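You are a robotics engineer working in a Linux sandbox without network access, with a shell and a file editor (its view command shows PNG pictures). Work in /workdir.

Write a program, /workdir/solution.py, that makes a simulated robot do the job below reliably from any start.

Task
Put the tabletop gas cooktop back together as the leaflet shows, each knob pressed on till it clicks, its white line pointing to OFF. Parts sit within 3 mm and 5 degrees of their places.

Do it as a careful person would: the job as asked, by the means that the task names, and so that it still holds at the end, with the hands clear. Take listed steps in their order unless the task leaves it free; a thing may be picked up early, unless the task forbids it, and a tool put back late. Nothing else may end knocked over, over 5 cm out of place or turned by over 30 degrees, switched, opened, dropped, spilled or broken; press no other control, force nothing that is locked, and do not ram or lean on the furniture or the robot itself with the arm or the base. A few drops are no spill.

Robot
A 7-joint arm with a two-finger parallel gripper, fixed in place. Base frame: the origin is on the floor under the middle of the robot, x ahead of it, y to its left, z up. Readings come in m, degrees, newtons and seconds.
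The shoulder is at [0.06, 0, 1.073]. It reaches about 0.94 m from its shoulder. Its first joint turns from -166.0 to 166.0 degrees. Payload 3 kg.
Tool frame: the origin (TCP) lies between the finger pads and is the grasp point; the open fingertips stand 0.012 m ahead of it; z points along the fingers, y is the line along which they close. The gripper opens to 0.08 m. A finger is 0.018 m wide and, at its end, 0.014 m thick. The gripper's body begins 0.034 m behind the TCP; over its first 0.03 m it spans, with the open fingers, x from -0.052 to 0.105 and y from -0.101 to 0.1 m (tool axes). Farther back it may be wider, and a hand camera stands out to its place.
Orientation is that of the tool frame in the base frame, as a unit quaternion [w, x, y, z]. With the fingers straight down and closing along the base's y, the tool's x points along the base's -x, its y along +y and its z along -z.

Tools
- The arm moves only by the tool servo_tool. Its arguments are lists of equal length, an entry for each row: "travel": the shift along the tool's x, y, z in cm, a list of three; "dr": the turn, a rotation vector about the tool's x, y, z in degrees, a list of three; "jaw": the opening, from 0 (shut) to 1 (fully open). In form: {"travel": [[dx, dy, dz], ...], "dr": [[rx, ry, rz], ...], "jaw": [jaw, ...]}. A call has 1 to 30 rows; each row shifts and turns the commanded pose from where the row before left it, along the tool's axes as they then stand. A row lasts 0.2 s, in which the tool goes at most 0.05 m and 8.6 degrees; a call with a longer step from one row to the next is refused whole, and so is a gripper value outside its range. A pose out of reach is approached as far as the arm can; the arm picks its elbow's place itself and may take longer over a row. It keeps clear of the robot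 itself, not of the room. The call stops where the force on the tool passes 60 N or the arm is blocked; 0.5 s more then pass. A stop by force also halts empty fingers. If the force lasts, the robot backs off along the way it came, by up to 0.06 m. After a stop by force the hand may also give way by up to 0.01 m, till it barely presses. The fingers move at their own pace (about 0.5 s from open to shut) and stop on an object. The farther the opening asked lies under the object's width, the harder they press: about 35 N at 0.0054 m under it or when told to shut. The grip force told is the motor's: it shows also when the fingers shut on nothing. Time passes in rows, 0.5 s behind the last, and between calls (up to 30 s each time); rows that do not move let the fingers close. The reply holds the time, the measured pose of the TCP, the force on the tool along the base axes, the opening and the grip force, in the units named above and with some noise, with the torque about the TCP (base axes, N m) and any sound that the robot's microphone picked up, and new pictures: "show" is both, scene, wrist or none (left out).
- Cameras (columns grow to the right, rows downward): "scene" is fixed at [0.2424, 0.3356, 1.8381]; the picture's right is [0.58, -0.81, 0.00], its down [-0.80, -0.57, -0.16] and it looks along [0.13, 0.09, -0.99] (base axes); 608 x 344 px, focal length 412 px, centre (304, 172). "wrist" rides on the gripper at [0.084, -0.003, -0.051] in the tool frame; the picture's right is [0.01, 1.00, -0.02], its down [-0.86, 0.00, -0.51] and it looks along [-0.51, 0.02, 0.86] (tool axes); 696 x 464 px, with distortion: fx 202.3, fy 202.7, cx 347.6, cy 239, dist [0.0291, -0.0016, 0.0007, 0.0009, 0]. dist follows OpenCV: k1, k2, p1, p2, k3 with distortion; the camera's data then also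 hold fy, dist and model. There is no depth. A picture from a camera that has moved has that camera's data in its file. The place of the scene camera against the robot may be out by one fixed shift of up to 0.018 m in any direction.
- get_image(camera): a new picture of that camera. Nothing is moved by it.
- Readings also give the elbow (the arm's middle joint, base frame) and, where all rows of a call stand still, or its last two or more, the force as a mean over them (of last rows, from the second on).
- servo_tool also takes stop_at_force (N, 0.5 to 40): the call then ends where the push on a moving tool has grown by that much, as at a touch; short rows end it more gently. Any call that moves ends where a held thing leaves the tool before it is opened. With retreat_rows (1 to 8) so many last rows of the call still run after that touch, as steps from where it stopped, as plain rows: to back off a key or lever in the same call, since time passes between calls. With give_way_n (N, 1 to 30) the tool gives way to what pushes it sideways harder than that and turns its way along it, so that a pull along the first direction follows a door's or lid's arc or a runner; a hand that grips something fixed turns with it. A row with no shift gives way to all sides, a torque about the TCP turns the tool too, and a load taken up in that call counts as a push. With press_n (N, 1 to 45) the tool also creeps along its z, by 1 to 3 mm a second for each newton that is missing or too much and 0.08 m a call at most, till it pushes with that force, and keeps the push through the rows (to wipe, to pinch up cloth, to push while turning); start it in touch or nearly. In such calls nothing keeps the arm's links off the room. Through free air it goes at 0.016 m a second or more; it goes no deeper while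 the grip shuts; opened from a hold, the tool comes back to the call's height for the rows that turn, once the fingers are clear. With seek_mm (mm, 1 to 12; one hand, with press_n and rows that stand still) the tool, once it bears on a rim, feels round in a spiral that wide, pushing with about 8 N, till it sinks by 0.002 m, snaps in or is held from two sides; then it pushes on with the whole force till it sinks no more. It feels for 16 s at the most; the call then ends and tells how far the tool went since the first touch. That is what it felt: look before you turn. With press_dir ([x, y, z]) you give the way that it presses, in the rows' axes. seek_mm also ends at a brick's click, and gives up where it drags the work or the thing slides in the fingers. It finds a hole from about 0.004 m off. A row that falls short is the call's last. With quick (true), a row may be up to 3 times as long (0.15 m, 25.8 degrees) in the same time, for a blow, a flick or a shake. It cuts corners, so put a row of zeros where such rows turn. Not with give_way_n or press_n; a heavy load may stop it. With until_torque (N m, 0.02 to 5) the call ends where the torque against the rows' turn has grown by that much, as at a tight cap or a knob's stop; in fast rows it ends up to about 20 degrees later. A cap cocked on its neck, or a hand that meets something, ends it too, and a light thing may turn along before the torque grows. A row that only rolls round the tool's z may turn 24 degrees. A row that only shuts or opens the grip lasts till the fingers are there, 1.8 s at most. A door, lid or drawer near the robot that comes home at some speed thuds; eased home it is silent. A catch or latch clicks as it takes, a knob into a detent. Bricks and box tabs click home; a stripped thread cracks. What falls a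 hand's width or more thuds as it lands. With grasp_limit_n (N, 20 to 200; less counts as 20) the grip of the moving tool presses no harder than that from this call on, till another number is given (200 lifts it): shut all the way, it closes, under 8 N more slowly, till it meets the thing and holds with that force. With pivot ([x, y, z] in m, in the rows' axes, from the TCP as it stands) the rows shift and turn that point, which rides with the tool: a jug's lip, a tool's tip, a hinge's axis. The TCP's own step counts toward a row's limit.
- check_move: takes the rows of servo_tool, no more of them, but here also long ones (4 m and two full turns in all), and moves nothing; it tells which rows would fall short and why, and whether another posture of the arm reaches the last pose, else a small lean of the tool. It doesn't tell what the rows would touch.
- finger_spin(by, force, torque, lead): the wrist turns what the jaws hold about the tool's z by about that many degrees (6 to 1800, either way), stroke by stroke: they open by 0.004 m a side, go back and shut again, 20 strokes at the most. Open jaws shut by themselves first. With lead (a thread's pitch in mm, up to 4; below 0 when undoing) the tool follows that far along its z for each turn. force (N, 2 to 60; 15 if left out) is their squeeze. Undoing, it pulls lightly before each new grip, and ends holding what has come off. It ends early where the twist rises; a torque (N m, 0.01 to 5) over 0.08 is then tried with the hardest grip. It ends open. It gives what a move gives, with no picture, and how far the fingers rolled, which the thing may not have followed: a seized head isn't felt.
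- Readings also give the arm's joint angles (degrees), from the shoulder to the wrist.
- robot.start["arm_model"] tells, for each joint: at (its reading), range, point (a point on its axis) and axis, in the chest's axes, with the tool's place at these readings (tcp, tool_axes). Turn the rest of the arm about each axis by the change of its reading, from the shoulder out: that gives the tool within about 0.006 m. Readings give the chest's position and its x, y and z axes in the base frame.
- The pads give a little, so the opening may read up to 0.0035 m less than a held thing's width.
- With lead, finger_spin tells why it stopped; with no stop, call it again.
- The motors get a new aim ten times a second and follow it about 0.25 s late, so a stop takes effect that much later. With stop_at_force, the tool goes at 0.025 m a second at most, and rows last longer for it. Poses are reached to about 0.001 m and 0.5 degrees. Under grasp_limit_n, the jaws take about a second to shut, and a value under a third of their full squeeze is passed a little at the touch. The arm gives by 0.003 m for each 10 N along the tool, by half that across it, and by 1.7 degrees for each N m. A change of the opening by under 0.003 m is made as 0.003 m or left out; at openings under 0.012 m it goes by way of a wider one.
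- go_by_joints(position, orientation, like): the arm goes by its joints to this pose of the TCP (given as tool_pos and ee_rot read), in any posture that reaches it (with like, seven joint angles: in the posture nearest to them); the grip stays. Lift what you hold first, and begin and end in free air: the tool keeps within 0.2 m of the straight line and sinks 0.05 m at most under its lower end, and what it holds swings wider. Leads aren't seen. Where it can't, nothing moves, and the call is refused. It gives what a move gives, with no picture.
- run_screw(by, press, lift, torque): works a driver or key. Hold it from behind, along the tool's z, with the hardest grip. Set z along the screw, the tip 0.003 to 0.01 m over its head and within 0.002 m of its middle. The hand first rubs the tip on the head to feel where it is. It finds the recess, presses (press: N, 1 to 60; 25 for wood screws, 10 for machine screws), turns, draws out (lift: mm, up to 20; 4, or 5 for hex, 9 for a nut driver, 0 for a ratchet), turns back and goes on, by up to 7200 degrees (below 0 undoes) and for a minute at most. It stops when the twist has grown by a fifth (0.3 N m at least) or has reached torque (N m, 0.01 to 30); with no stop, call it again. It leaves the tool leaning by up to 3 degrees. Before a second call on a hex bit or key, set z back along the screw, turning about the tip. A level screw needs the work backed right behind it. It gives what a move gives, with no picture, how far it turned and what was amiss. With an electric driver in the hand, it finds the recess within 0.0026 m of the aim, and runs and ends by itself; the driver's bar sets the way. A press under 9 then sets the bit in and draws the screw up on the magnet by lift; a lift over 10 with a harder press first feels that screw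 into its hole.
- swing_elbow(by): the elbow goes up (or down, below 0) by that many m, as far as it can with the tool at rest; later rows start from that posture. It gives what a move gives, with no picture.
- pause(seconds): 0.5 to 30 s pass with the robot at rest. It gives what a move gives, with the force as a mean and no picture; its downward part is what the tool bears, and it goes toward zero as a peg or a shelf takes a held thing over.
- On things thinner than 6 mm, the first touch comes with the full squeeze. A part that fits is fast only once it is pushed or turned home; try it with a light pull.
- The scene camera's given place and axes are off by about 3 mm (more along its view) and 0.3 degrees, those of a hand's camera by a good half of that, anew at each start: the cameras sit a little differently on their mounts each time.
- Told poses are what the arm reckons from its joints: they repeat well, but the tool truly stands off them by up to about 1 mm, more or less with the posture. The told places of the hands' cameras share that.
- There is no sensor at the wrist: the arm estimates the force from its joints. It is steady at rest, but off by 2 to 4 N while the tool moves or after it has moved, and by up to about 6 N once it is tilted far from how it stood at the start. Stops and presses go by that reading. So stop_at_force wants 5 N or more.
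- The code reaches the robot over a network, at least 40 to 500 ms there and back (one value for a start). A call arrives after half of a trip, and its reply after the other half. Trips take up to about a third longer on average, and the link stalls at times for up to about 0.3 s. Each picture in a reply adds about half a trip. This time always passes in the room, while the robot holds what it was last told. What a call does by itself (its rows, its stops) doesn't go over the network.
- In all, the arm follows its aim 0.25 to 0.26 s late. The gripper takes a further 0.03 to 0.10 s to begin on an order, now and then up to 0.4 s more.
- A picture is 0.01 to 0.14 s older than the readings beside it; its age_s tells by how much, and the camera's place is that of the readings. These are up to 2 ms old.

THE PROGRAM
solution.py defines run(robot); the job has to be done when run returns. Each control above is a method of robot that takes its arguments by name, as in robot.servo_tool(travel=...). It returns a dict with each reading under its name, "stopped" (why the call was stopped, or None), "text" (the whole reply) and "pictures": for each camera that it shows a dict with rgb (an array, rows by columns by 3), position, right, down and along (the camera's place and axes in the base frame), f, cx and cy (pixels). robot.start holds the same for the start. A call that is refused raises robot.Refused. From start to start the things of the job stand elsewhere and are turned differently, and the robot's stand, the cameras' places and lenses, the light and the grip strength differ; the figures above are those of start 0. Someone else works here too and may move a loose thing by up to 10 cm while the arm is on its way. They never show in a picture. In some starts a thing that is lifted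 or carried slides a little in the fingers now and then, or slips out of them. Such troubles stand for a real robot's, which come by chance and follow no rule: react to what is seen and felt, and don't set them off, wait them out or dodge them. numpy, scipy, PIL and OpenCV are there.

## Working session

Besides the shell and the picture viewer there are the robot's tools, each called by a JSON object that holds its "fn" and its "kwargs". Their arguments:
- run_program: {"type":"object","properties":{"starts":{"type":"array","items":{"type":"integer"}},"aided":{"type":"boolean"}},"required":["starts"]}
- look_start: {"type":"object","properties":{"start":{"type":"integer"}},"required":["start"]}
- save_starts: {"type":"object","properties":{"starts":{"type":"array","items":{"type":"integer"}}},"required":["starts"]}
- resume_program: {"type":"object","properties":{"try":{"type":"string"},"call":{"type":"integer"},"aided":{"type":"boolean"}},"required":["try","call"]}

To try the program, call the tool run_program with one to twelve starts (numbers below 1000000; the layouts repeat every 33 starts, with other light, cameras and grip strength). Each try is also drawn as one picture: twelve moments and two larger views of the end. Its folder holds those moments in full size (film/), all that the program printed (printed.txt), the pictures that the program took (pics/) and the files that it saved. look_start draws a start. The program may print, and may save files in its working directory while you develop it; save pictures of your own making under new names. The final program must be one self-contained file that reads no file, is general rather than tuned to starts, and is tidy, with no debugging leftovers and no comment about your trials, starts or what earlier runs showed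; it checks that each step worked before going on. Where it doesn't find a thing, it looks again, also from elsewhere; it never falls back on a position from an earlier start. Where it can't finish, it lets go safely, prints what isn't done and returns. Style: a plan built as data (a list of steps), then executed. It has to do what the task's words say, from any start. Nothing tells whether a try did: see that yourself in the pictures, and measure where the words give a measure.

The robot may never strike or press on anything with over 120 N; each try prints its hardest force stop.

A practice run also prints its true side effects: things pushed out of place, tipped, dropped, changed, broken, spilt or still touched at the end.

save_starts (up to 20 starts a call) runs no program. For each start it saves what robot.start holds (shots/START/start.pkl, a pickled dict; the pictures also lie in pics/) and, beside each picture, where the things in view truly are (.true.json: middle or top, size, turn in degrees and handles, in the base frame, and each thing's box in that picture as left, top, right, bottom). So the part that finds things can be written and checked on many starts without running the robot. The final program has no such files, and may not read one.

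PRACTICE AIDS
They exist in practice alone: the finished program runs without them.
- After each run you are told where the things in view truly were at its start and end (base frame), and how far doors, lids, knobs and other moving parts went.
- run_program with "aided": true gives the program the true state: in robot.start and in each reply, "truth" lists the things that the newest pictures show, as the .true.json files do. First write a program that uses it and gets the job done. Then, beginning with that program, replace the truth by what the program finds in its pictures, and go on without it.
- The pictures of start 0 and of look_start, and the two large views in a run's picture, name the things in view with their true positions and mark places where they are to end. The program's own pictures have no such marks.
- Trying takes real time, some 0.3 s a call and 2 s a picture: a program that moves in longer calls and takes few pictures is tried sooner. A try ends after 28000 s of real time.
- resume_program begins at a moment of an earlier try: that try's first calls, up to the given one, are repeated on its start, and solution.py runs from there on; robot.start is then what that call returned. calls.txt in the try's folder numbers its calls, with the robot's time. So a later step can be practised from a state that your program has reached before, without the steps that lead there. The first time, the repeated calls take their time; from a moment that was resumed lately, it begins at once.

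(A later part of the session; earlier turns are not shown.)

```bash
cd /workdir && wc -l src/*.py && cat src/e_job.py
```

```text
  314 src/a_geometry.py
  280 src/b_vision.py
  189 src/c_world.py
  144 src/d_arm.py
  756 src/e_job.py
 1683 total

# ---------------------------------------------------------------------------- grasps

@dataclass
class Grasp:
    tool: np.ndarray        # the tool in the part's frame
    width: float            # of the part between the fingers
    cost: float
    fits: bool              # whether the part can be fitted in this grasp, or only set down
    rib: tuple = None       # the (middle, normal, thickness) of a flat piece that the fingers close on

    @property
    def opening(self):
        return min(self.width + 13, OPEN)

    def outcome(self, in_hand, width):
        """How a part sits in the hand once the fingers have closed to a width; None if they missed it."""
        if self.rib and abs(width - self.rib[2] + 0.5) < 2.5:
            middle, normal = apply(in_hand, self.rib[0]), in_hand[:3, :3] @ self.rib[1]
            axis = np.cross(normal, (0, np.sign(normal[1]), 0))
            squared = turned(in_hand, unit(axis) * np.degrees(np.arcsin(np.linalg.norm(axis))), middle)
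            return shifted(squared, (0, -middle[1], 0))
        return in_hand if abs(width - self.width + 0.5) < (2.5 if self.fits else self.width / 2) else None


PITCHES = (0, 10, -10, 20, -20, 30, -30, 40, -40, 48, -48)


def pinch(tips, heading, pitch):
    """A tool pose at which the fingers' lowest corners close at the place `tips`."""
    sine, cosine = np.sin(np.radians(pitch)), np.cos(np.radians(pitch))
    tcp = tips + UP * (FINGERTIPS * cosine + 9 * abs(sine)) - direction(heading) * 3 * sine
    return hand_frame(tcp, heading, pitch)


@functools.lru_cache(maxsize=None)
def grasps(shape):
    """Ways to take an upright part."""
    found = []

    def add(place, tips, heading, width, cost=0.0, fitting_pitch=-1, roll=0, rib=None):
        for pitch in PITCHES:
            tool = pinch(place + UP * tips, heading, pitch)
            tool = turned(tool, direction(heading) * roll, place + UP * (tips + 6))
            found.append(Grasp(tool, width, cost + (pitch / 20) ** 2 + abs(pitch) / 20 + abs(roll) / 3,
                               abs(pitch) <= fitting_pitch, rib))

    middle = np.zeros(3)
    if shape.kind == "bowl":
        for angle, side in itertools.product(range(0, 360, 15), (90, -90)):
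            add(direction(angle) * (shape.radius - 1.5), 5.5, angle + side, 3, fitting_pitch=30)
    elif shape.kind in ("head", "cap"):
        for heading in range(0, 360, 15):
            add(middle, 6.5, heading, 2 * shape.radius, fitting_pitch=20)
    elif shape.kind == "support":
        for angle, back in itertools.product((45, 135, 225, 315), (180, 0)):
            inner, outer = (direction(angle) * r for r in (0.7 * shape.radius - 15, shape.radius - 10))
            add(inner, 40, angle + back, 7, fitting_pitch=45)
            add(outer, 38, angle + back, 7, cost=3, fitting_pitch=45)
            for skew in (-36, -18, 18, 36):
                add(outer, 38, angle + back + skew, 7 + abs(skew) / 2.2, cost=4 + abs(skew) / 4,
                    rib=(outer + UP * 45, direction(angle + 90), 7))
    else:
        bar = (UP * 19, direction(0), 13)
        for heading in (90, 270):
            add(middle, 12.5, heading, 13, fitting_pitch=10, rib=bar)
            for end in (-10, 10):
                add(direction(90) * end, 12.5, heading, 13, cost=3, rib=bar)
        for heading in range(0, 360, 15):
            add(middle, 1.5, heading, 34, cost=3)
            across = np.abs(direction(heading)[:2])
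            for roll in (0, 11, -11, 22, -22):
                add(middle, 13 + abs(roll) / 6, heading, min(across @ (31.5, 13), 33),
                    cost=1 + 6 * across.prod(), roll=roll, rib=bar)
    return found


def rim_grasps(part):
    """Ways to take an overturned part across its rim; the best let the hand turn it back farthest."""
    shape, found = part.shape, []
    base = frame(shape.hub, tilt=(180, 0, 0))
    if lean(part.pose) < 150:
        base = inverse(part.pose) @ frame(apply(part.pose, shape.hub), bearing(part.pose[:, 2]))
    for heading, pitch in itertools.product(range(0, 360, 15), PITCHES):
        tool = base @ pinch(-UP * (8 if shape is KNOB else 4.3), heading, pitch)
        left = min(lean(hand_frame((0, 0, 0), 0, p) @ inverse(tool)) for p in (40, -48))
        found.append(Grasp(tool, 2 * shape.radius, left / 2 + 30 * abs(tool[2, 1]), False))
    return found


# ---------------------------------------------------------------------------- the plan

@dataclass
class Step:
    name: str
    shape: Shape
    seat: tuple             # of the part's foot, in the cooktop's frame
    entry: float            # the height over the seat at which the part begins to engage
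    on: Shape = None        # the part that it has to be centred on
    clicks: bool = False


PLAN = [
    Step("large drip bowl", LARGE_BOWL, (*LARGE_BURNER, 0), 16),
    Step("small drip bowl", SMALL_BOWL, (*SMALL_BURNER, 0), 16),
    Step("large burner head", LARGE_HEAD, (*LARGE_BURNER, 7), 9),
    Step("small burner head", SMALL_HEAD, (*SMALL_BURNER, 7), 9),
    Step("large burner cap", LARGE_CAP, (*LARGE_BURNER, 21.2), 7, on=LARGE_HEAD),
    Step("small burner cap", SMALL_CAP, (*SMALL_BURNER, 21.2), 7, on=SMALL_HEAD),
    Step("large pan support", LARGE_SUPPORT, (*LARGE_BURNER, 0), 18, on=LARGE_BOWL),
    Step("small pan support", SMALL_SUPPORT, (*SMALL_BURNER, 0), 18, on=SMALL_BOWL),
    Step("left knob", KNOB, (*LEFT_STEM, 2.2), 13, clicks=True),
    Step("right knob", KNOB, (*RIGHT_STEM, 2.2), 13, clicks=True),
]
LAST_LOOK = [step for step in PLAN if step.shape.kind == "support"]     # these lie loosely on top
ATTEMPTS = 12
VANTAGES = [(0, -100, 230, 0), (0, -130, 210, 40), (0, -130, 210, -40), (0, -170, 170, 0)]   # x, y, z, turn
LEDGES = np.array([frame((x, -68, 0), 90) for x in (-160, -110, 110, 160)])     # the camera can dip there
PLAY = 0.6                  # how far off the middle of what it goes onto a part may be aimed
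SEEN = 0.6                  # the agreement from which a fit is believed


# ---------------------------------------------------------------------------- the job

class Job:
    def __init__(self, robot):
        self.arm = Arm(robot)
        self.cooktop = None
        self.leaflets = []      # the poses in which the leaflet may stand
        self.parts = []
        self.doubted = []       # finds that a closer look or the hand didn't bear out
        self.bound_for = self.arm.pose
        self.failed = []        # where the hand was bound for when trouble came
        self.vantages = itertools.cycle(VANTAGES)
        self.held = None        # the part in the fingers
        self.in_hand = None     # its pose in the tool frame
        self.as_taken = None    # that pose when the fingers closed
        self.grip = 0.0         # and their opening then

    # ------------------------------------------------------------------ what is where

    def bodies(self, *without):
        """The cooktop and the parts that lie on it or about it, as (shape, pose) pairs."""
        fixed = [(shape, self.cooktop @ pose) for shape, pose in [(HOUSING, frame()), *FITTINGS.members]]
        return fixed + [(p.shape, p.pose) for p in self.parts if p not in without and p is not self.held]

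    def relief(self, *without):
        return Relief(self.cooktop, self.leaflets, self.bodies(*without))

    def assembly(self):
        return Assembly(FITTINGS.members + [(p.shape, inverse(self.cooktop) @ p.pose)
                                            for p in self.parts if p.fitted])

    def wanted(self, shape):
        """How many parts of a shape aren't accounted for."""
        return sum(s.shape is shape for s in PLAN) - sum(p.shape is shape for p in self.parts)

    def search(self, sights, half, stale=()):
        """Takes up the missing parts that show around the centres of (view, centre) pairs.

        The `stale` parts stay where they were last seen unless they show clearly.
        """
        self.parts = [p for p in self.parts if p not in stale]
        relief, others, found = self.relief(), self.bodies(), []
        in_bowls = [apply(p.pose, direction(angle) * 0.65 * p.shape.radius)      # black on black
                    for p in self.parts if p.shape.kind == "bowl" and p.fitted for angle in range(0, 360, 30)]
        in_bowls = [(place, view) for view, centre in sights for place in in_bowls
                    if np.linalg.norm(place - centre) < half[0]]
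        for shape in dict.fromkeys(s.shape for s in PLAN if self.wanted(s.shape)):
            plain = [(place, view) for view, centre in sights
                     for place in part_spots(shape, view, relief, centre, half, 4)]
            for spots, tilted in ((plain, False), (plain, True), (in_bowls, True)):
                if not any(p.shape is shape and self.credit(p) > SEEN + 0.1 and self.vacant(p) for p in found):
                    found += [part_at(shape, place, [view], relief, others, tilted) for place, view in spots]
        found += [Part(p.shape, p.pose, min(p.score, SEEN + 0.15)) for p in stale]
        for part in sorted(found, key=lambda p: -self.credit(p)):
            if part.score > SEEN - 0.15 and self.wanted(part.shape) and self.vacant(part):
                self.parts.append(part)

    def credit(self, part):
        """A find's agreement, less what makes it unlikely."""
        off_board = ground(apply(inverse(self.cooktop), part.pose[:3, 3])) == TABLE_LEVEL
        doubts = sum(p.shape is part.shape and gap(p.pose, part.pose) < 20 for p in self.doubted)
        return part.score - min(lean(part.pose), 30) / 300 - 0.15 * off_board - 0.15 * doubts

    def vacant(self, part):
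        """Whether no known loose part lies where this one seems to."""
        return all(gap(part.pose, p.pose) > 0.6 * min(part.shape.radius, p.shape.radius) + 8
                   for p in self.parts if not p.fitted)

    # ------------------------------------------------------------------ getting about

    def swept(self):
        """The points of the hand and its load, in the tool frame."""
        points = hand_points(max(self.arm.width, self.arm.opening))
        if self.held:
            points = np.vstack([points, apply(self.in_hand, self.held.shape.cloud[::3])])
        return points

    def travel(self, goal):
        """Goes up as far as needed, across and down to a pose."""
        start, points, relief, self.bound_for = self.arm.aim, self.swept(), self.relief(), goal
        middle = self.cooktop @ frame((0, -170, 0))
        front = [frame(middle[:3, 3] - p[:3, 3]) @ p for p in (start, goal)]
        routes = []
        for penalty, stops in ((0, []), (40, front[:1]), (40, front[1:]), (60, front)):
            corners = [shifted(p, UP * (self.cooktop[2, 3] - p[2, 3])) for p in [start, *stops, goal]]
            poses = corners[:1] + [p for a, b in zip(corners, corners[1:]) for p in self.arm.path(a, b, 10)]
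            cloud = np.array([apply(p, points) for p in poses])
            rise = max(14 - relief.headroom(cloud, 8), self.cooktop[2, 3] + 15 - cloud[..., 2].min())
            level = self.cooktop[2, 3] + rise
            corners = [shifted(p, UP * rise) for p in corners]
            corners[0][2, 3], corners[-1][2, 3] = max(level, start[2, 3]), max(level, goal[2, 3])
            if all(self.arm.slack(shifted(p, UP * rise)) > 1 for p in poses):
                routes.append((max(level, min(start[2, 3], goal[2, 3])) + penalty, corners))
                if level <= max(start[2, 3], goal[2, 3]) + 40:
                    break
        if not routes:
            raise Trouble("no clear way leads to the aim")
        for corner in min(routes, key=lambda r: r[0])[1]:
            if gap(corner, self.arm.aim) > 1.5 or angle_between(corner, self.arm.aim) > 1:
                self.arm.go(corner, 30 if self.held else 45)
        if gap(goal, self.arm.aim) > 1.5:
            self.arm.go(goal, 15, stop_at_force=12)

    def failures(self, tool):
        """How often the hand has had trouble at about this pose."""
        return sum(gap(tool, pose) < 45 and angle_between(tool, pose) < 20 for pose in self.failed)

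    def within_reach(self, pose):
        """The pose drawn toward the robot as far as it has to be."""
        while self.arm.slack(pose) < 15:
            pose = shifted(pose, -10 * direction(self.arm.azimuth(pose[:3, 3])))
        return pose

    def viewpoint(self, target, heading, elevation, distance, pitch=0.0):
        eye = target + distance * (UP * np.sin(np.radians(elevation))
                                   - direction(heading) * np.cos(np.radians(elevation)))
        pose = hand_frame((0, 0, 0), heading, pitch)
        return shifted(pose, eye - apply(pose, self.arm.camera[:3, 3]))

    def look_at(self, target, turn=0.0, distance=190.0):
        """A view of a place, from as near and as steep as the arm can manage."""
        relief, points = self.relief(), hand_points(OPEN)
        self.arm.opening = OPEN
        for drawn, farther, swing, (elevation, pitch) in itertools.product(
                (False, True), (1, 1.25, 1.6, 2), (turn, turn / 2), ((65, 0), (52, 0), (45, 10), (38, 20))):
            pose = self.viewpoint(target, self.arm.azimuth(target) + swing, elevation, distance * farther, pitch)
            pose = self.within_reach(pose) if drawn else pose
            if (self.arm.reaches(pose, 12) and self.failures(pose) < 2
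                    and relief.headroom(apply(pose, points), 8) > 15):
                self.travel(pose)
                return self.arm.look()
        raise Trouble("the camera can't be brought to the place")

    # ------------------------------------------------------------------ finding things

    def find_cooktop(self):
        """Looks for the cooktop with the scene camera, then round about with the hand's."""
        arm = self.arm
        scene = View(arm.robot.get_image(camera="scene")["pictures"]["scene"])
        score, pose = find_cooktop(scene, arm.shoulder + (300, 0, 0), FITTINGS)
        azimuths = [arm.azimuth(pose[:3, 3])] if score > 0.4 else []
        for azimuth in azimuths + [0, 45, 90, 20, -25, -70]:
            if arm.pose[2, 3] < arm.shoulder[2] - 100:
                arm.go(shifted(arm.pose, UP * (arm.shoulder[2] - arm.pose[2, 3])))
            arm.go(hand_frame(arm.shoulder + direction(azimuth) * 490 + UP * 40, azimuth), 45)
            view = arm.look()
            score, pose = find_cooktop(view, arm.shoulder + direction(azimuth) * 650, FITTINGS)
            if score > 0.55:
                self.cooktop, self.leaflets = pose, find_leaflet([], pose)
                return
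        raise Trouble("the cooktop isn't to be seen")

    def views_all_round(self):
        target, back = apply(self.cooktop, (0, -25, 0)), bearing(self.cooktop[:, 1])
        self.arm.opening, views = OPEN, []
        for turn, elevation, distance, pitch in ((0, 42, 230, 22), (-70, 68, 220, 0), (70, 68, 220, 0),
< truncated lines 286-452 >
...m.opening = grasp.opening
        self.travel(shifted(planned @ grasp.tool, UP * 28))
        view = arm.look()
        if not self.measure(part, views + [view]) or gap(part.pose, planned) > 6:
            raise Trouble("it has been moved")
        self.refresh(view, part)
        tool = part.pose @ grasp.tool
        if not self.relief(part).room(apply(tool, hand_points(grasp.opening))):
            raise Trouble("something has come in the way")
        arm.go(shifted(tool, UP * 22), 15, stop_at_force=12)
        touched = arm.move(tool, 3, stop_at_force=9)
        if gap(arm.pose, tool) > (2.5 if touched else 4):
            raise Trouble("the fingers didn't get down to it")
        arm.set_opening(0)
        self.in_hand = self.as_taken = grasp.outcome(inverse(arm.pose) @ part.pose, arm.width)
        if self.in_hand is None:
            arm.set_opening(grasp.opening)
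            raise Trouble("the fingers didn't close on it")
        self.held, self.grip, part.visits = part, arm.width, 0
        arm.go(shifted(arm.aim, UP * 25), 8)
        self.check_hold()

    def check_hold(self):
        """Measures how the part sits in the fingers now, and gives the view."""
        view, shape, others = self.arm.look(), self.held.shape, self.bodies()
        tool = view.tool
        expected = tool @ self.in_hand
        unturned = turned(expected, rotation_vector(tool @ self.as_taken @ inverse(expected)), tool[:3, 3])
        doubt = 0.03 if shape.kind in ("bowl", "support") else 0.15     # only their weight turns them

        def fitted(start, spread, handicap):
            pose = fit([shape], start, [view], spread, others, tool[:3, :3], tool[:3, 3])
            return agreement(shape, pose, [view], others) - handicap, pose

        fits = [fitted(unturned, (4, 1, 4, 0.4, 0.4, 0.4), 0), fitted(expected, (6, 1, 6, 4, 10, 4), doubt)]
        shifts = grid(np.arange(-14, 15, 1.5), [0], np.arange(-8, 15, 1.5)) @ tool[:3, :3].T
        if max(f[0] for f in fits) < 0.75:
            fits += [fitted(start, (4, 1, 4, 0.4, 0.4, 0.4), 0.03)
                     for start in best_starts(shape, [unturned], shifts, view, 1.5, others)]
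        if max(f[0] for f in fits) < 0.75:
            turns = [turned(unturned, tool[:3, 1] * a, tool[:3, 3]) for a in range(-42, 43, 6)]
            fits += [fitted(start, (6, 1, 6, 4, 10, 4), 2 * doubt)
                     for start in best_starts(shape, turns, shifts, view, 1.5, others)]
        score, pose = max(fits, key=lambda f: f[0])
        if score > SEEN - 0.2:
            self.in_hand = inverse(tool) @ pose
        return view

    # ------------------------------------------------------------------ putting down

    def tool_over(self, goal, height):
        """The pose of the tool at which the held part is at a height over a goal."""
        return shifted(goal, UP * height) @ inverse(self.in_hand)

    def miss(self, goal):
        """How far the held part is beside, and how far over, a goal."""
        error = (self.arm.pose @ self.in_hand - goal)[:3, 3]
        return np.hypot(*error[:2]), error[2]

    def release(self):
        """Lets go and rises. A part that clings to a finger is taken back down and rocked off."""
        arm, low = self.arm, self.arm.aim
        self.held.pose = arm.pose @ self.in_hand
        for clung in (False, True, True):
            if clung:
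                arm.feel(low)
            arm.set_opening(self.grip + 7)
            if clung:
                points, relief = hand_points(arm.opening), self.relief()
                rocked = [low @ frame(tilt=(0, angle, 0)) for angle in (15, -15, -8, 8)]
                arm.feel(min(rocked, key=lambda pose: self.strain(pose, points, relief) > 12), 14)
                arm.move(low, 2)
            arm.go(shifted(low, UP * 35), 10)
            arm.set_opening(0)
            if not self.still_held():
                self.held = None
                return
        raise Trouble("it clings to a finger")

    def still_held(self):
        return self.arm.width > max(self.grip - 5, 1.5)

    def righted(self, part, relief):
        """A goal for an overturned part: so that it tips upright or else, half way there, on its rim."""
        points, best = hand_points(self.grip + 7), (np.inf, None)
        patch = grid(range(-33, 34, 3), range(-33, 34, 3), [1])
        ledges = [p for p in self.cooktop @ LEDGES if relief.headroom(apply(p, patch)) > 0]
        for rest, pitch in itertools.product(self.rests(part) + ledges, range(-48, 55, 3)):
            goal = hand_frame((0, 0, 0), bearing(rest[:, 0]), pitch) @ self.in_hand
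            goal = relief.rested(part.shape, shifted(goal, rest[:3, 3] - apply(goal, part.shape.middle)))
            left = min(max(lean(goal), 12) / 3, 18 + abs(lean(goal) - 90) / 2)
            cost = left + abs(pitch) / 50 + self.strain(self.tool_over(goal, 0), points, relief)
            best = min(best, (cost, goal), key=lambda b: b[0])
        return best[1]

    def set_down(self):
        """Puts the held part on a free place, or else back where it was."""
        part, relief = self.held, self.relief()
        if part.overturned:
            goal = self.righted(part, relief)
        else:
            goal = self.best_goal(self.rests(part), self.in_hand, self.grip + 7, relief)[1]
        goal = part.pose if goal is None else goal
        self.travel(self.tool_over(goal, 25))
        self.check_hold()
        self.arm.go(self.tool_over(goal, 8), 10, stop_at_force=12)
        self.arm.feel(self.tool_over(goal, -5))
        self.release()
        if 25 < lean(goal) < 75:
            tipped_to = goal[:3, 3] - direction(bearing(goal[:, 2])) * part.shape.radius / 2
            part.pose = relief.rested(part.shape, frame(tipped_to))

    def under(self, step):
        return [p for p in self.parts if p.fitted and p.shape is step.on]

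    def aim(self, step, seat, view):
        """The seat, moved toward where a view shows the thing that the part goes into or round."""
        under = self.under(step)
        others = [(p.shape, view.tool @ self.in_hand if p is self.held else p.pose)
                  for p in self.parts if p not in under] + [(HOUSING, self.cooktop)]
        shape, pose = (step.on, under[0].pose) if under else (FITTINGS, self.cooktop)
        seen = fit([shape], pose, [view], (1, 1, 0.01, 0.01, 0.01, 0.01), others, reaches=(4, 3, 2, 1.5))
        off = (apply(seen, (0, 0, 0) if under else step.seat) - seat[:3, 3]) * (1, 1, 0)
        return shifted(seat, unit(off) * max(0.0, np.linalg.norm(off) - PLAY))

    def place(self, step):
        """Brings the held part over its seat, lowers it in and lets go."""
        arm = self.arm
        seat = goal = self.best_goal(self.seats(step), self.in_hand, self.grip + 7, self.relief())[1]
        if seat is None:
            raise Trouble("it can't be fitted as it is held")
        self.travel(self.tool_over(goal, step.entry + 22))
        self.check_hold()
        for _ in range(4):
            arm.go(self.tool_over(goal, step.entry + 5), 8, stop_at_force=12)
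            goal = self.aim(step, seat, self.check_hold())
            if self.miss(goal)[0] < 2.5:
                arm.go(self.tool_over(goal, step.entry + 2), 4, stop_at_force=12)
                if self.press_home(goal) if step.clicks else self.lower(goal):
                    self.release()
                    return
        raise Trouble("it doesn't go into its seat")

    def lower(self, goal):
        """Lowers the held part till it all but rests, centres it, and tells whether it went in."""
        for _ in range(3):
            self.arm.feel(self.tool_over(goal, 0.5))
            beside, over = self.miss(goal)
            if over > 3 or beside < 0.6:
                break
            self.arm.trim(0.6)
        return over <= 3

    def press_home(self, goal):
        """Puts the held knob on its stem and presses, a little harder each time, till it clicks."""
        arm, clicks, free = self.arm, self.arm.clicks, self.arm.push
        arm.feel(self.tool_over(goal, 0))
        if self.miss(goal)[1] > 5:
            arm.servo([arm.aim] * 3, press_n=10, seek_mm=3)
            arm.trim(1)
        while self.miss(goal)[1] < 5 and arm.clicks == clicks and arm.push < 56 and gap(arm.aim, arm.pose) < 40:
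            if arm.move(shifted(arm.aim, -UP * (3 if arm.push - free < 38 else 1.5)), 1.6):
                break
        arm.move(shifted(arm.aim, UP * (arm.pose - arm.aim)[2, 3]), 5)
        return arm.clicks > clicks or self.miss(goal)[1] < 5 and arm.feel(shifted(arm.aim, UP * 8), 6)

    # ------------------------------------------------------------------ checking

    def seen_cooktop(self, views):
        """The pose of the cooktop in views; the known one where they don't show it well."""
        shapes = [self.assembly(), HOUSING]
        others = [(p.shape, p.pose) for p in self.parts if not p.fitted]

        def score(pose):
            return np.mean([agreement(shape, pose, views, others) for shape in shapes])

        def fitted(start):
            return fit(shapes, start, views, (5, 5, 0.01, 0.01, 0.01, 2), others, reaches=(8, 6, 4, 3, 2, 1.5))

        pose = fitted(self.cooktop)
        if score(pose) < 0.4:
            found = find_cooktop(views[-1], self.cooktop[:3, 3], shapes[0], self.cooktop[2:3, 3])[1]
            pose = fitted(shifted(found, UP * (self.cooktop - found)[2, 3]))
        return pose if score(pose) > max(score(self.cooktop) + 0.05, 0.4) else self.cooktop

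    def shift_cooktop(self, pose):
        for part in self.parts:
            if part.fitted:
                part.pose = pose @ inverse(self.cooktop) @ part.pose
        self.cooktop = pose

    def follow_cooktop(self, view, allowed):
        """Measures the cooktop anew where a view shows it shifted by more than is allowed."""
        pose = self.seen_cooktop([view])
        if max(gap(pose, self.cooktop), 2.5 * angle_between(pose, self.cooktop)) > allowed:
            self.shift_cooktop(pose)
            self.shift_cooktop(self.seen_cooktop(self.views_all_round()))

    def sits(self, step, part, views):
        """Whether views show a part flat in its seat and turned right; if so, its pose is noted."""
        shape, others = part.shape, self.bodies(part)
        seat = min(self.seats(step), key=lambda s: angle_between(s, part.pose))
        flat = fit([shape], seat, views, (2, 2, 0.01, 0.01, 0.01, 3), others, reaches=(4, 3, 2, 1.5))
        free = fit([shape], flat, views, LYING, others)
        score, free_score = (agreement(shape, pose, views, others) for pose in (flat, free))
        if lean(free) < 3 and gap(free, flat) < 2.5:
            score = max(score, free_score)
        turned_round = shape is KNOB and stripe_contrast(flat, views) < stripe_contrast(flat @ frame(yaw=180), views)
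        if (score < max(SEEN - 0.1, free_score - 0.12) or gap(flat, seat) > 4.5
                or angle_between(flat, seat) > 4 or turned_round):
            return False
        part.pose, part.score = flat, score
        return True

    def confirm(self, step, part):
        """Looks whether a part sits in its place, from other sides if in doubt."""
        views, part.fitted = [], None
        for turn, allowed in ((0, 3), (60, 1.5), (-60, 3)):
            views.append(self.look_at(apply(self.cooktop, step.seat), turn, 140 + part.shape.radius))
            self.follow_cooktop(views[-1], allowed)
            if self.sits(step, part, views):
                part.fitted = step
                return
        if not step.clicks:
            raise Trouble("it doesn't sit in its place")
        part.fitted = step      # pulling it off again could lift the cooktop
        print(f"{step.name}: it has clicked, but isn't seen to sit right")

    # ------------------------------------------------------------------ the steps

    def prepare(self):
        self.find_cooktop()
        self.calibrate()
        self.survey()

    def install(self, step):
        """Takes a part and fits it, setting it down on the way where it needs a better grasp."""
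        if self.held:
            self.set_down()
            self.follow_cooktop(self.look_at(apply(self.cooktop, step.seat)), 1)
        for _ in range(4):
            part, views = self.locate(step)
            grasp, fits = self.choose_grasp(step, part)
            self.pick(part, grasp, views)
            if fits:
                self.place(step)
                self.confirm(step, part)
                return
            self.set_down()
        raise Trouble("no grasp lets it be fitted")

    def ensure(self, step):
        """Does a step or, where it has been done, looks whether it still holds."""
        part = next((p for p in self.parts if p.fitted is step), None)
        if part:
            self.confirm(step, part)
        else:
            self.install(step)

    def recover(self):
        """Frees the hand after trouble, and notes where a part that has slipped out went."""
        arm = self.arm
        self.failed.append(self.bound_for)
        if gap(arm.aim, arm.pose) > 2.5:
            arm.move(arm.pose, 5)
        if self.held:
            arm.set_opening(0)
            if not self.still_held():
                part, self.held = self.held, None
                part.pose = self.relief(part).rested(part.shape, arm.pose @ self.in_hand)
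        if self.cooktop is not None and arm.pose[2, 3] < self.cooktop[2, 3] + 80:
            arm.move(shifted(arm.pose, UP * 30), 8, stop_at_force=15)

    def attempt(self, name, action, *arguments):
        """Does something, anew after each trouble, and tells whether it worked."""
        for number in range(ATTEMPTS):
            try:
                if number:
                    self.recover()
                action(*arguments)
                return True
            except (Trouble, self.arm.robot.Refused) as trouble:
                print(f"{name}: {trouble}")
        return False

    def open_steps(self):
        return [step for step in PLAN if not any(p.fitted is step for p in self.parts)]

    def withdraw(self):
        """Puts down what is still held and takes the hand clear."""
        arm = self.arm
        if self.held:
            try:
                self.set_down()
            except Trouble:
                arm.move(shifted(arm.pose, -UP * 200), 5, stop_at_force=8)
                arm.set_opening(self.grip + 14)
                self.held = None
        if self.cooktop is not None:
            self.travel(self.within_reach(hand_frame(apply(self.cooktop, (0, -200, 230)),
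                                                     bearing(self.cooktop[:, 1]))))


def run(robot):
    job = Job(robot)
    if job.attempt("finding the cooktop", job.prepare):
        for step in PLAN + LAST_LOOK:
            if not job.attempt(step.name, job.ensure, step):
                break
    job.attempt("withdrawing", job.withdraw)
    for step in job.open_steps():
        print(f"not done: {step.name}")
```

```bash
cd /workdir && cat src/c_world.py
```

```text
# ---------------------------------------------------------------------------- the worktop

@dataclass(eq=False)
class Part:
    shape: Shape
    pose: np.ndarray
    score: float = 0.0
    fitted: object = None   # the step by which it was put in its place
    visits: int = 0         # how often the hand has come for it in vain

    @property
    def overturned(self):
        return lean(self.pose) > 60


def ground(points):
    """The level of the bare plate, board or table under points of the cooktop's frame."""
    xy = points[..., :2]
    level = np.where((np.abs(xy - BOARD_MIDDLE) < BOARD).all(-1), BOARD_LEVEL, TABLE_LEVEL)
    return np.where((np.abs(xy) < PLATE).all(-1), 0.0, level)


class Relief:
    """A height map of the worktop with the things on it."""
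    CELL, HALF = 2.0, np.array([760.0, 460.0])
    MARGINS = (8, 5, 3, 1)

    def __init__(self, cooktop, leaflets, bodies):
        self.cooktop, self.to_cooktop = cooktop, inverse(cooktop)
        xs, ys = (np.arange(-h, h + 1, self.CELL) for h in self.HALF)
        cells = grid(xs, ys, [0]).reshape(len(xs), len(ys), 3)
        self.solid = ground(cells).astype(np.float32)
        for shape, pose in bodies:
            points = apply(self.to_cooktop @ pose, shape.cloud)
            np.maximum.at(self.solid, self.index(points), points[:, 2])
        self.core = cv2.erode(self.solid, np.ones((3, 3), np.uint8))
        local = np.array([apply(inverse(pose) @ cooktop, cells) for pose in leaflets])
        self.leaflet = (np.clip((local[..., 1] + 15) * 1.85, 0, 280) * (np.abs(local[..., 0]) < 225)).max(0)
        heights = np.maximum(self.solid, TABLE_LEVEL + self.leaflet).astype(np.float32)
        self.grown = {m: cv2.dilate(heights, cv2.getStructuringElement(cv2.MORPH_ELLIPSE, (m | 1, m | 1)))
                      + m / 2 for m in self.MARGINS}

    def index(self, points):
        cells = np.round((np.clip(points[..., :2], -self.HALF, self.HALF) + self.HALF) / self.CELL)
        return cells[..., 0].astype(int), cells[..., 1].astype(int)

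    def over(self, heights, points):
        points = apply(self.to_cooktop, points)
        return float((points[..., 2] - heights[self.index(points)]).min())

    def headroom(self, points, margin=None):
        """How far the points could sink before they touch, or come within the margin."""
        return self.over(self.grown[margin] if margin else self.solid, points)

    def room(self, points):
        """The widest margin that the points keep, or 0."""
        return next((m for m in self.MARGINS if self.headroom(points, m) > 0), 0)

    def rested(self, shape, pose):
        """The pose raised or lowered till the shape rests on, or nests in, what is there."""
        points = apply(pose, shape.cloud)
        return shifted(pose, -UP * min(self.over(self.solid, points), self.over(self.core, points), key=abs))


def darkness(colours, brass):
    """How much like the black, or the brass, parts colours are."""
    if brass:
        return np.log((colours[..., :2].mean(-1) + 25) / (colours[..., 2] + 25)) - 0.3 * np.log(colours[..., 2] + 25)
    return -np.log(colours.max(-1) + 25)


def part_spots(shape, view, relief, centre, half, count):
    """Places around a centre at which something of the shape's size and colour lies."""
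    cell, spots = 2.5, []
    height = 8 if shape.kind == "support" else 0.7 * shape.height
    hole = {"bowl": 0.45, "support": 0.89}.get(shape.kind, 0) * shape.radius
    steps = np.arange(-36, 37) * cell
    radii = np.hypot(*np.meshgrid(steps, steps))
    body = (radii < shape.radius) & (radii >= hole)
    around = ~body & (radii < shape.radius + 11) & (radii > hole - 11)
    kernel = (body / body.sum() - around / around.sum()).astype(np.float32)
    centre = apply(relief.to_cooktop, centre)
    for level in (BOARD_LEVEL, 0):
        plane = relief.cooktop @ frame((*centre[:2], level + height))
        points, colours, valid = view.plan(plane, np.add(half, shape.radius), cell)
        dark = darkness(colours, shape.colour == "brass")
        dark[~valid] = np.median(dark[valid]) if valid.any() else 0
        score = cv2.filter2D(dark, -1, kernel)
        local = apply(relief.to_cooktop, points)
        score[(ground(local) == 0) != (level == 0)] = 0
        score[(relief.leaflet[relief.index(local)] > 20) | (local[..., 1] < TABLE_FRONT)] = 0
        spots += [(score[i], points[i] - UP * height) for i in peaks(score, count, 9) if score[i] > 0.1]
    return [place for _, place in sorted(spots, key=lambda s: -s[0])[:count]]


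def has_colour(shape, pose, view, others):
    """Whether the inside of the shape's outline is brass or black, as the shape is."""
    rows = trace(shape, pose, view, others).rows
    rows = rows[rows[:, 16] >= 0]
    if len(rows) < 8:
        return False
    colours = view.sample(view.project(apply(pose, rows[:, :3] - 2.5 * rows[:, 12:15]))[None])[0]
    red, green, blue = np.median(colours, 0)
    if shape.colour == "brass":
        return blue < 0.62 * min(red, green) and green > 25
    return max(red, green, blue) < 125 and min(red, green) - blue < 45


# The other ways in which small parts can come to rest, as (tilt, turn about their own axis).
FALLS = {"head": [(180, 0), (90, 0)], "cap": [(90, 0)],
         "knob": [(180, 0)] + sorted({(tilt, (end + side * turn) % 360) for end in (0, 180) for side in (1, -1)
                                      for tilt, turn in ((122, 0), (101, 20), (86, 45), (85, 67), (93, 90))})}


def postures(shape, tilted):
    """Ways in which the shape may lie: upright at any turn, or else leaning or fallen over."""
    yaws = np.arange(0, max(shape.period, 1), 10 if shape.kind == "support" else 20)
    if not tilted:
        return [frame(yaw=yaw) for yaw in yaws]
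    most = min(28.0, np.degrees(np.arcsin(min(1.0, 20 / shape.radius))))
    tilts = [direction(a) * most * k for a in range(0, 360, 45) for k in (0.5, 1)]
    return ([frame(tilt=t) @ frame(yaw=yaw) for t in tilts for yaw in yaws]
            + [frame(yaw=yaw, tilt=(0, tilt, 0)) @ frame(yaw=turn) for tilt, turn in FALLS.get(shape.kind, ())
               for yaw in (yaws if tilt == 180 else range(0, 360, 15))])


LYING = (8, 8, 4, 8, 8, 15)         # spread of a pose that may lean
STANDING = (8, 8, 1, 0.5, 0.5, 15)  # and of one that stands flat on a known level


def stripe_contrast(pose, views):
    """How much brighter than its sides the place of a knob's white line is."""
    points = apply(pose, grid([-3.8, 0, 3.8], [5, 8.5, 12], [26.1])).reshape(3, 3, 3)
    shades = [view.sample(view.project(points)).min(-1) for view in views]
    return float(np.mean([s[1] - (s[0] + s[2]) / 2 for s in shades]))


def shows_foot(shape, pose, view):
    """Whether a view shows the sharp near edge of the foot of a cap that lies upside down."""
    facing = bearing(apply(inverse(pose), view.eye))
    points = [[direction(facing + angle) * (shape.radius - 8.5 + offset) for angle in range(-88, 90, 3)]
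              for offset in np.arange(-3.75, 4, 1.5)]
    shades = view.sample(view.project(apply(pose, points))).reshape(6, 6, -1).mean(2)
    return np.median(np.abs(np.diff(shades, 2, axis=0)).max(0) / (shades.mean(0) + 10)) > 0.16


def faced(shape, pose, views, others):
    """Of the poses that have the same outline, the one that the details in the views speak for."""
    if shape.kind in ("bowl", "support"):
        return pose
    pose = fit([shape], pose, views, LYING, others, reaches=(4, 3, 2))
    if shape.kind == "knob":
        return max((pose, pose @ frame(yaw=180)), key=lambda p: stripe_contrast(p, views))
    twin = fit([shape], pose @ frame(2 * shape.hub, tilt=(180, 0, 0)), views, LYING, others, reaches=(4, 3, 2))
    up, down = sorted((pose, twin), key=lean)
    if shape.kind == "cap" and lean(up) < 45:
        return down if any(shows_foot(shape, down, view) for view in views) else up
    return down if agreement(shape, down, views, others) > agreement(shape, up, views, others) + 0.05 else up


def refine(shape, start, views, relief, others):
    """The part that is fitted from a start, flat unless it agrees clearly better when it leans."""
    start = faced(shape, start, views, others)
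    free = fit([shape], start, views, LYING, others)
    afloat = gap(free, relief.rested(shape, free))
    fits = [Part(shape, free, agreement(shape, free, views, others) - 0.04 - 0.03 * max(0.0, afloat - 4))]
    for pose in (start, free):
        if not 12 < lean(pose) < 168:
            flat = frame(pose[:3, 3], bearing(pose[:, 0]), (180 * (lean(pose) > 90), 0, 0))
            flat = fit([shape], relief.rested(shape, flat), views, STANDING, others, reaches=(3, 2, 1.5, 1.5))
            fits.append(Part(shape, flat, agreement(shape, flat, views, others)))
    best = max(fits, key=lambda p: p.score)
    if not has_colour(shape, best.pose, views[-1], others):
        best.score = 0.0
    elif best.overturned:   # one of its many outlines fits any short arc
        best.score *= min(1.0, max(trace(shape, best.pose, view, others).share for view in views) / 0.7)
    return best


def part_at(shape, place, views, relief, others, tilted=False):
    """The best fit of the shape near a place."""
    poses = [relief.rested(shape, shifted(p, place - p[:3, :3] @ shape.middle))
             for p in postures(shape, tilted)]
    steps = np.arange(-10, 11, 2)
    starts = best_starts(shape, poses, grid(steps, steps, [0]), views[-1], 2, others, 5 if tilted else 2)
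    return max((refine(shape, s, views, relief, others) for s in starts),
               key=lambda p: p.score, default=Part(shape, frame(place)))
```

```bash
cd /workdir && sed -n 238,412p src/e_job.py
```

```text
                                   - direction(heading) * np.cos(np.radians(elevation)))
        pose = hand_frame((0, 0, 0), heading, pitch)
        return shifted(pose, eye - apply(pose, self.arm.camera[:3, 3]))

    def look_at(self, target, turn=0.0, distance=190.0):
        """A view of a place, from as near and as steep as the arm can manage."""
        relief, points = self.relief(), hand_points(OPEN)
        self.arm.opening = OPEN
        for drawn, farther, swing, (elevation, pitch) in itertools.product(
                (False, True), (1, 1.25, 1.6, 2), (turn, turn / 2), ((65, 0), (52, 0), (45, 10), (38, 20))):
            pose = self.viewpoint(target, self.arm.azimuth(target) + swing, elevation, distance * farther, pitch)
            pose = self.within_reach(pose) if drawn else pose
            if (self.arm.reaches(pose, 12) and self.failures(pose) < 2
                    and relief.headroom(apply(pose, points), 8) > 15):
                self.travel(pose)
                return self.arm.look()
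        raise Trouble("the camera can't be brought to the place")

    # ------------------------------------------------------------------ finding things

    def find_cooktop(self):
        """Looks for the cooktop with the scene camera, then round about with the hand's."""
        arm = self.arm
        scene = View(arm.robot.get_image(camera="scene")["pictures"]["scene"])
        score, pose = find_cooktop(scene, arm.shoulder + (300, 0, 0), FITTINGS)
        azimuths = [arm.azimuth(pose[:3, 3])] if score > 0.4 else []
        for azimuth in azimuths + [0, 45, 90, 20, -25, -70]:
            if arm.pose[2, 3] < arm.shoulder[2] - 100:
                arm.go(shifted(arm.pose, UP * (arm.shoulder[2] - arm.pose[2, 3])))
            arm.go(hand_frame(arm.shoulder + direction(azimuth) * 490 + UP * 40, azimuth), 45)
            view = arm.look()
            score, pose = find_cooktop(view, arm.shoulder + direction(azimuth) * 650, FITTINGS)
            if score > 0.55:
                self.cooktop, self.leaflets = pose, find_leaflet([], pose)
                return
        raise Trouble("the cooktop isn't to be seen")

    def views_all_round(self):
        target, back = apply(self.cooktop, (0, -25, 0)), bearing(self.cooktop[:, 1])
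        self.arm.opening, views = OPEN, []
        for turn, elevation, distance, pitch in ((0, 42, 230, 22), (-70, 68, 220, 0), (70, 68, 220, 0),
                                                 (165, 92, 200, -28)):
            self.travel(self.within_reach(self.viewpoint(target, back + turn, elevation, distance, pitch)))
            views.append(self.arm.look())
        return views

    def calibrate(self):
        """Measures the cooktop from all round, and with it how the camera truly sits on the hand."""
        views = self.views_all_round()
        steps = np.arange(-12, 13, 1.5)
        start = best_starts(FITTINGS, [self.cooktop @ frame((0, 0, z)) for z in (-6, 0, 6)],
                            grid(steps, steps, [0]), views[1], 1.5)[0]
        pose = fit([FITTINGS, HOUSING], start, views, LEVEL, reaches=(7, 6, 5, 4, 3, 2),
                   camera_spread=(2, 2, 3, 0.2, 0.2, 0.2))
        if agreement(FITTINGS, pose, views) < 0.5:
            raise Trouble("the cooktop looks different from near")
        self.cooktop = pose
        pose = shifted(pose, UP * (self.feel_plate() - pose[2, 3]))
        self.cooktop = fit([FITTINGS], pose, views, (20, 20, 0.1, 0.01, 0.01, 10), reaches=(4, 3, 2, 2, 1.5, 1.5),
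                           camera_spread=(2, 2, 3, 0.2, 0.2, 0.2))
        self.arm.correction = inverse(views[0].told) @ views[0].camera

    def feel_plate(self):
        """The height of the plate, felt with the fingertips."""
        pose = hand_frame(apply(self.cooktop, (0, -50, FINGERTIPS + 9)), bearing(self.cooktop[:, 1]))
        self.arm.opening = 14
        self.travel(pose)
        if not self.arm.feel(shifted(pose, -UP * 19), 6):
            raise Trouble("the plate isn't felt where it is seen")
        return self.arm.pose[2, 3] - FINGERTIPS

    def survey(self):
        """Looks over the worktop for all loose parts, each time from other places."""
        aside, ahead, height, turn = next(self.vantages)
        back, sights = bearing(self.cooktop[:, 1]), []
        on_the_left = apply(inverse(self.cooktop), self.arm.pose[:3, 3])[0] < 0
        self.arm.opening = OPEN
        for x in (-330, 0, 330) if on_the_left else (330, 0, -330):
            pose = hand_frame(apply(self.cooktop, (x + aside, ahead, height)), back + turn)
            self.travel(self.within_reach(pose))
            sights.append((self.arm.look(), apply(self.cooktop, (x * 1.15, -20, 0))))
        if len(self.leaflets) > 1:
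            self.leaflets = find_leaflet([view for view, _ in sights], self.cooktop)
        self.search(sights, (210, 250), [p for p in self.parts if not p.fitted])

    def refresh(self, view, target):
        """Checks the other loose parts in a view of one, and looks nearby for those that have gone."""
        for part in [p for p in self.parts if not p.fitted and p is not target]:
            others = self.bodies(part)
            if gap(part.pose, view.camera) > 330 or trace(part.shape, part.pose, view, others).share < 0.7:
                continue
            if refine(part.shape, part.pose, [view], self.relief(part), others).score < SEEN - 0.15:
                self.search([(view, part.pose[:3, 3])], (130, 130), [part])

    def measure(self, part, views):
        """Updates a loose part's pose from views of it, and tells whether they bear it out."""
        relief, others = self.relief(part), self.bodies(part)
        best = refine(part.shape, part.pose, views, relief, others)
        place = apply(part.pose, part.shape.middle)
        for tilted in (False, True):
            if best.score < 0.8:
                best = max(best, part_at(part.shape, place, views, relief, others, tilted), key=lambda p: p.score)
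        if best.score > SEEN:
            if not part.shape.period:
                best.pose = best.pose @ frame(yaw=bearing((inverse(best.pose) @ part.pose)[:, 0]))
            part.pose, part.score = best.pose, best.score
        return best.score > SEEN

    def doubt(self, part):
        self.parts.remove(part)
        self.doubted.append(part)

    def locate(self, step):
        """A loose part for a step, seen from near, and the views of it."""
        def nearest():
            return min((p for p in self.parts if p.shape is step.shape and not p.fitted),
                       key=lambda p: (p.visits > 1, gap(p.pose, self.cooktop @ frame(step.seat))), default=None)

        if nearest() and nearest().visits > 2:
            self.doubt(nearest())
        if not nearest():
            self.survey()
        for _ in range(3):
            part = nearest()
            if not part:
                break
            part.visits += 1
            views = [self.look_at(part.pose[:3, 3], distance=150 + part.shape.radius)]
            if self.measure(part, views):
                self.refresh(views[0], part)
                if lean(part.pose) > 3:
                    views.append(self.look_at(part.pose[:3, 3], 60, 150 + part.shape.radius))
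                    if not self.measure(part, views):
                        continue
                return part, views
            self.doubt(part)
            self.search([(views[0], part.pose[:3, 3])], (130, 130))
        raise Trouble("it isn't where it was seen")

    # ------------------------------------------------------------------ choosing a grasp

    def strain(self, tool, points, relief):
        """What speaks against a pose of the hand; infinite where it can't be taken."""
        if not self.arm.reaches(tool):
            return np.inf
        room = relief.room(apply(tool, points))
        return ({8: 0, 5: 0.7, 3: 3, 1: 10, 0: np.inf}[room] + abs(self.arm.twist(tool)) / 120
                + (max(0.0, 25 - self.arm.slack(tool)) / 10) ** 2 + self.failures(tool) ** 3 / 3)

    def seats(self, step):
        """The poses in which a step's part is in its place."""
        return [self.cooktop @ frame(step.seat, yaw) for yaw in range(0, 360, step.shape.period or 15)]

    def rests(self, part):
        """Poses at a free place on the board, near the arm, where a part can be set down."""
        relief, reach = self.relief(part), part.shape.radius + 22
        disc = grid(np.arange(-reach, reach, 5), np.arange(-reach, reach, 5), [BOARD_LEVEL + 1])
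        disc = disc[np.hypot(disc[:, 0], disc[:, 1]) < reach]
        spots = grid(np.arange(-400, 401, 20), np.arange(-180, 100, 10), [0])
        spots = spots[(np.abs(spots[:, :2] - BOARD_MIDDLE) < BOARD - part.shape.radius - 5).all(1)]
        free = [apply(self.cooktop, s + UP * BOARD_LEVEL) for s in spots
                if relief.headroom(apply(self.cooktop, disc + s)) > 0]
        free.sort(key=lambda s: np.linalg.norm(s - self.arm.shoulder) + 0.3 * np.linalg.norm(s - part.pose[:3, 3]))
        back = bearing(self.cooktop[:, 0])
        return [frame(s, back + yaw) for s in free[:12:4] for yaw in range(0, 360, 30)]

    def best_goal(self, goals, in_hand, opening, relief):
        """The easiest of a part's goal poses for the way it is held, and its strain."""
        points, best = hand_points(opening), (np.inf, None)
        tools = [(goal, goal @ inverse(in_hand)) for goal in goals]
        for goal, tool in sorted(tools, key=lambda g: abs(self.arm.twist(g[1]))):
            if abs(self.arm.twist(tool)) / 120 < best[0]:
                best = min(best, (self.strain(tool, points, relief), goal), key=lambda b: b[0])
        return best
```

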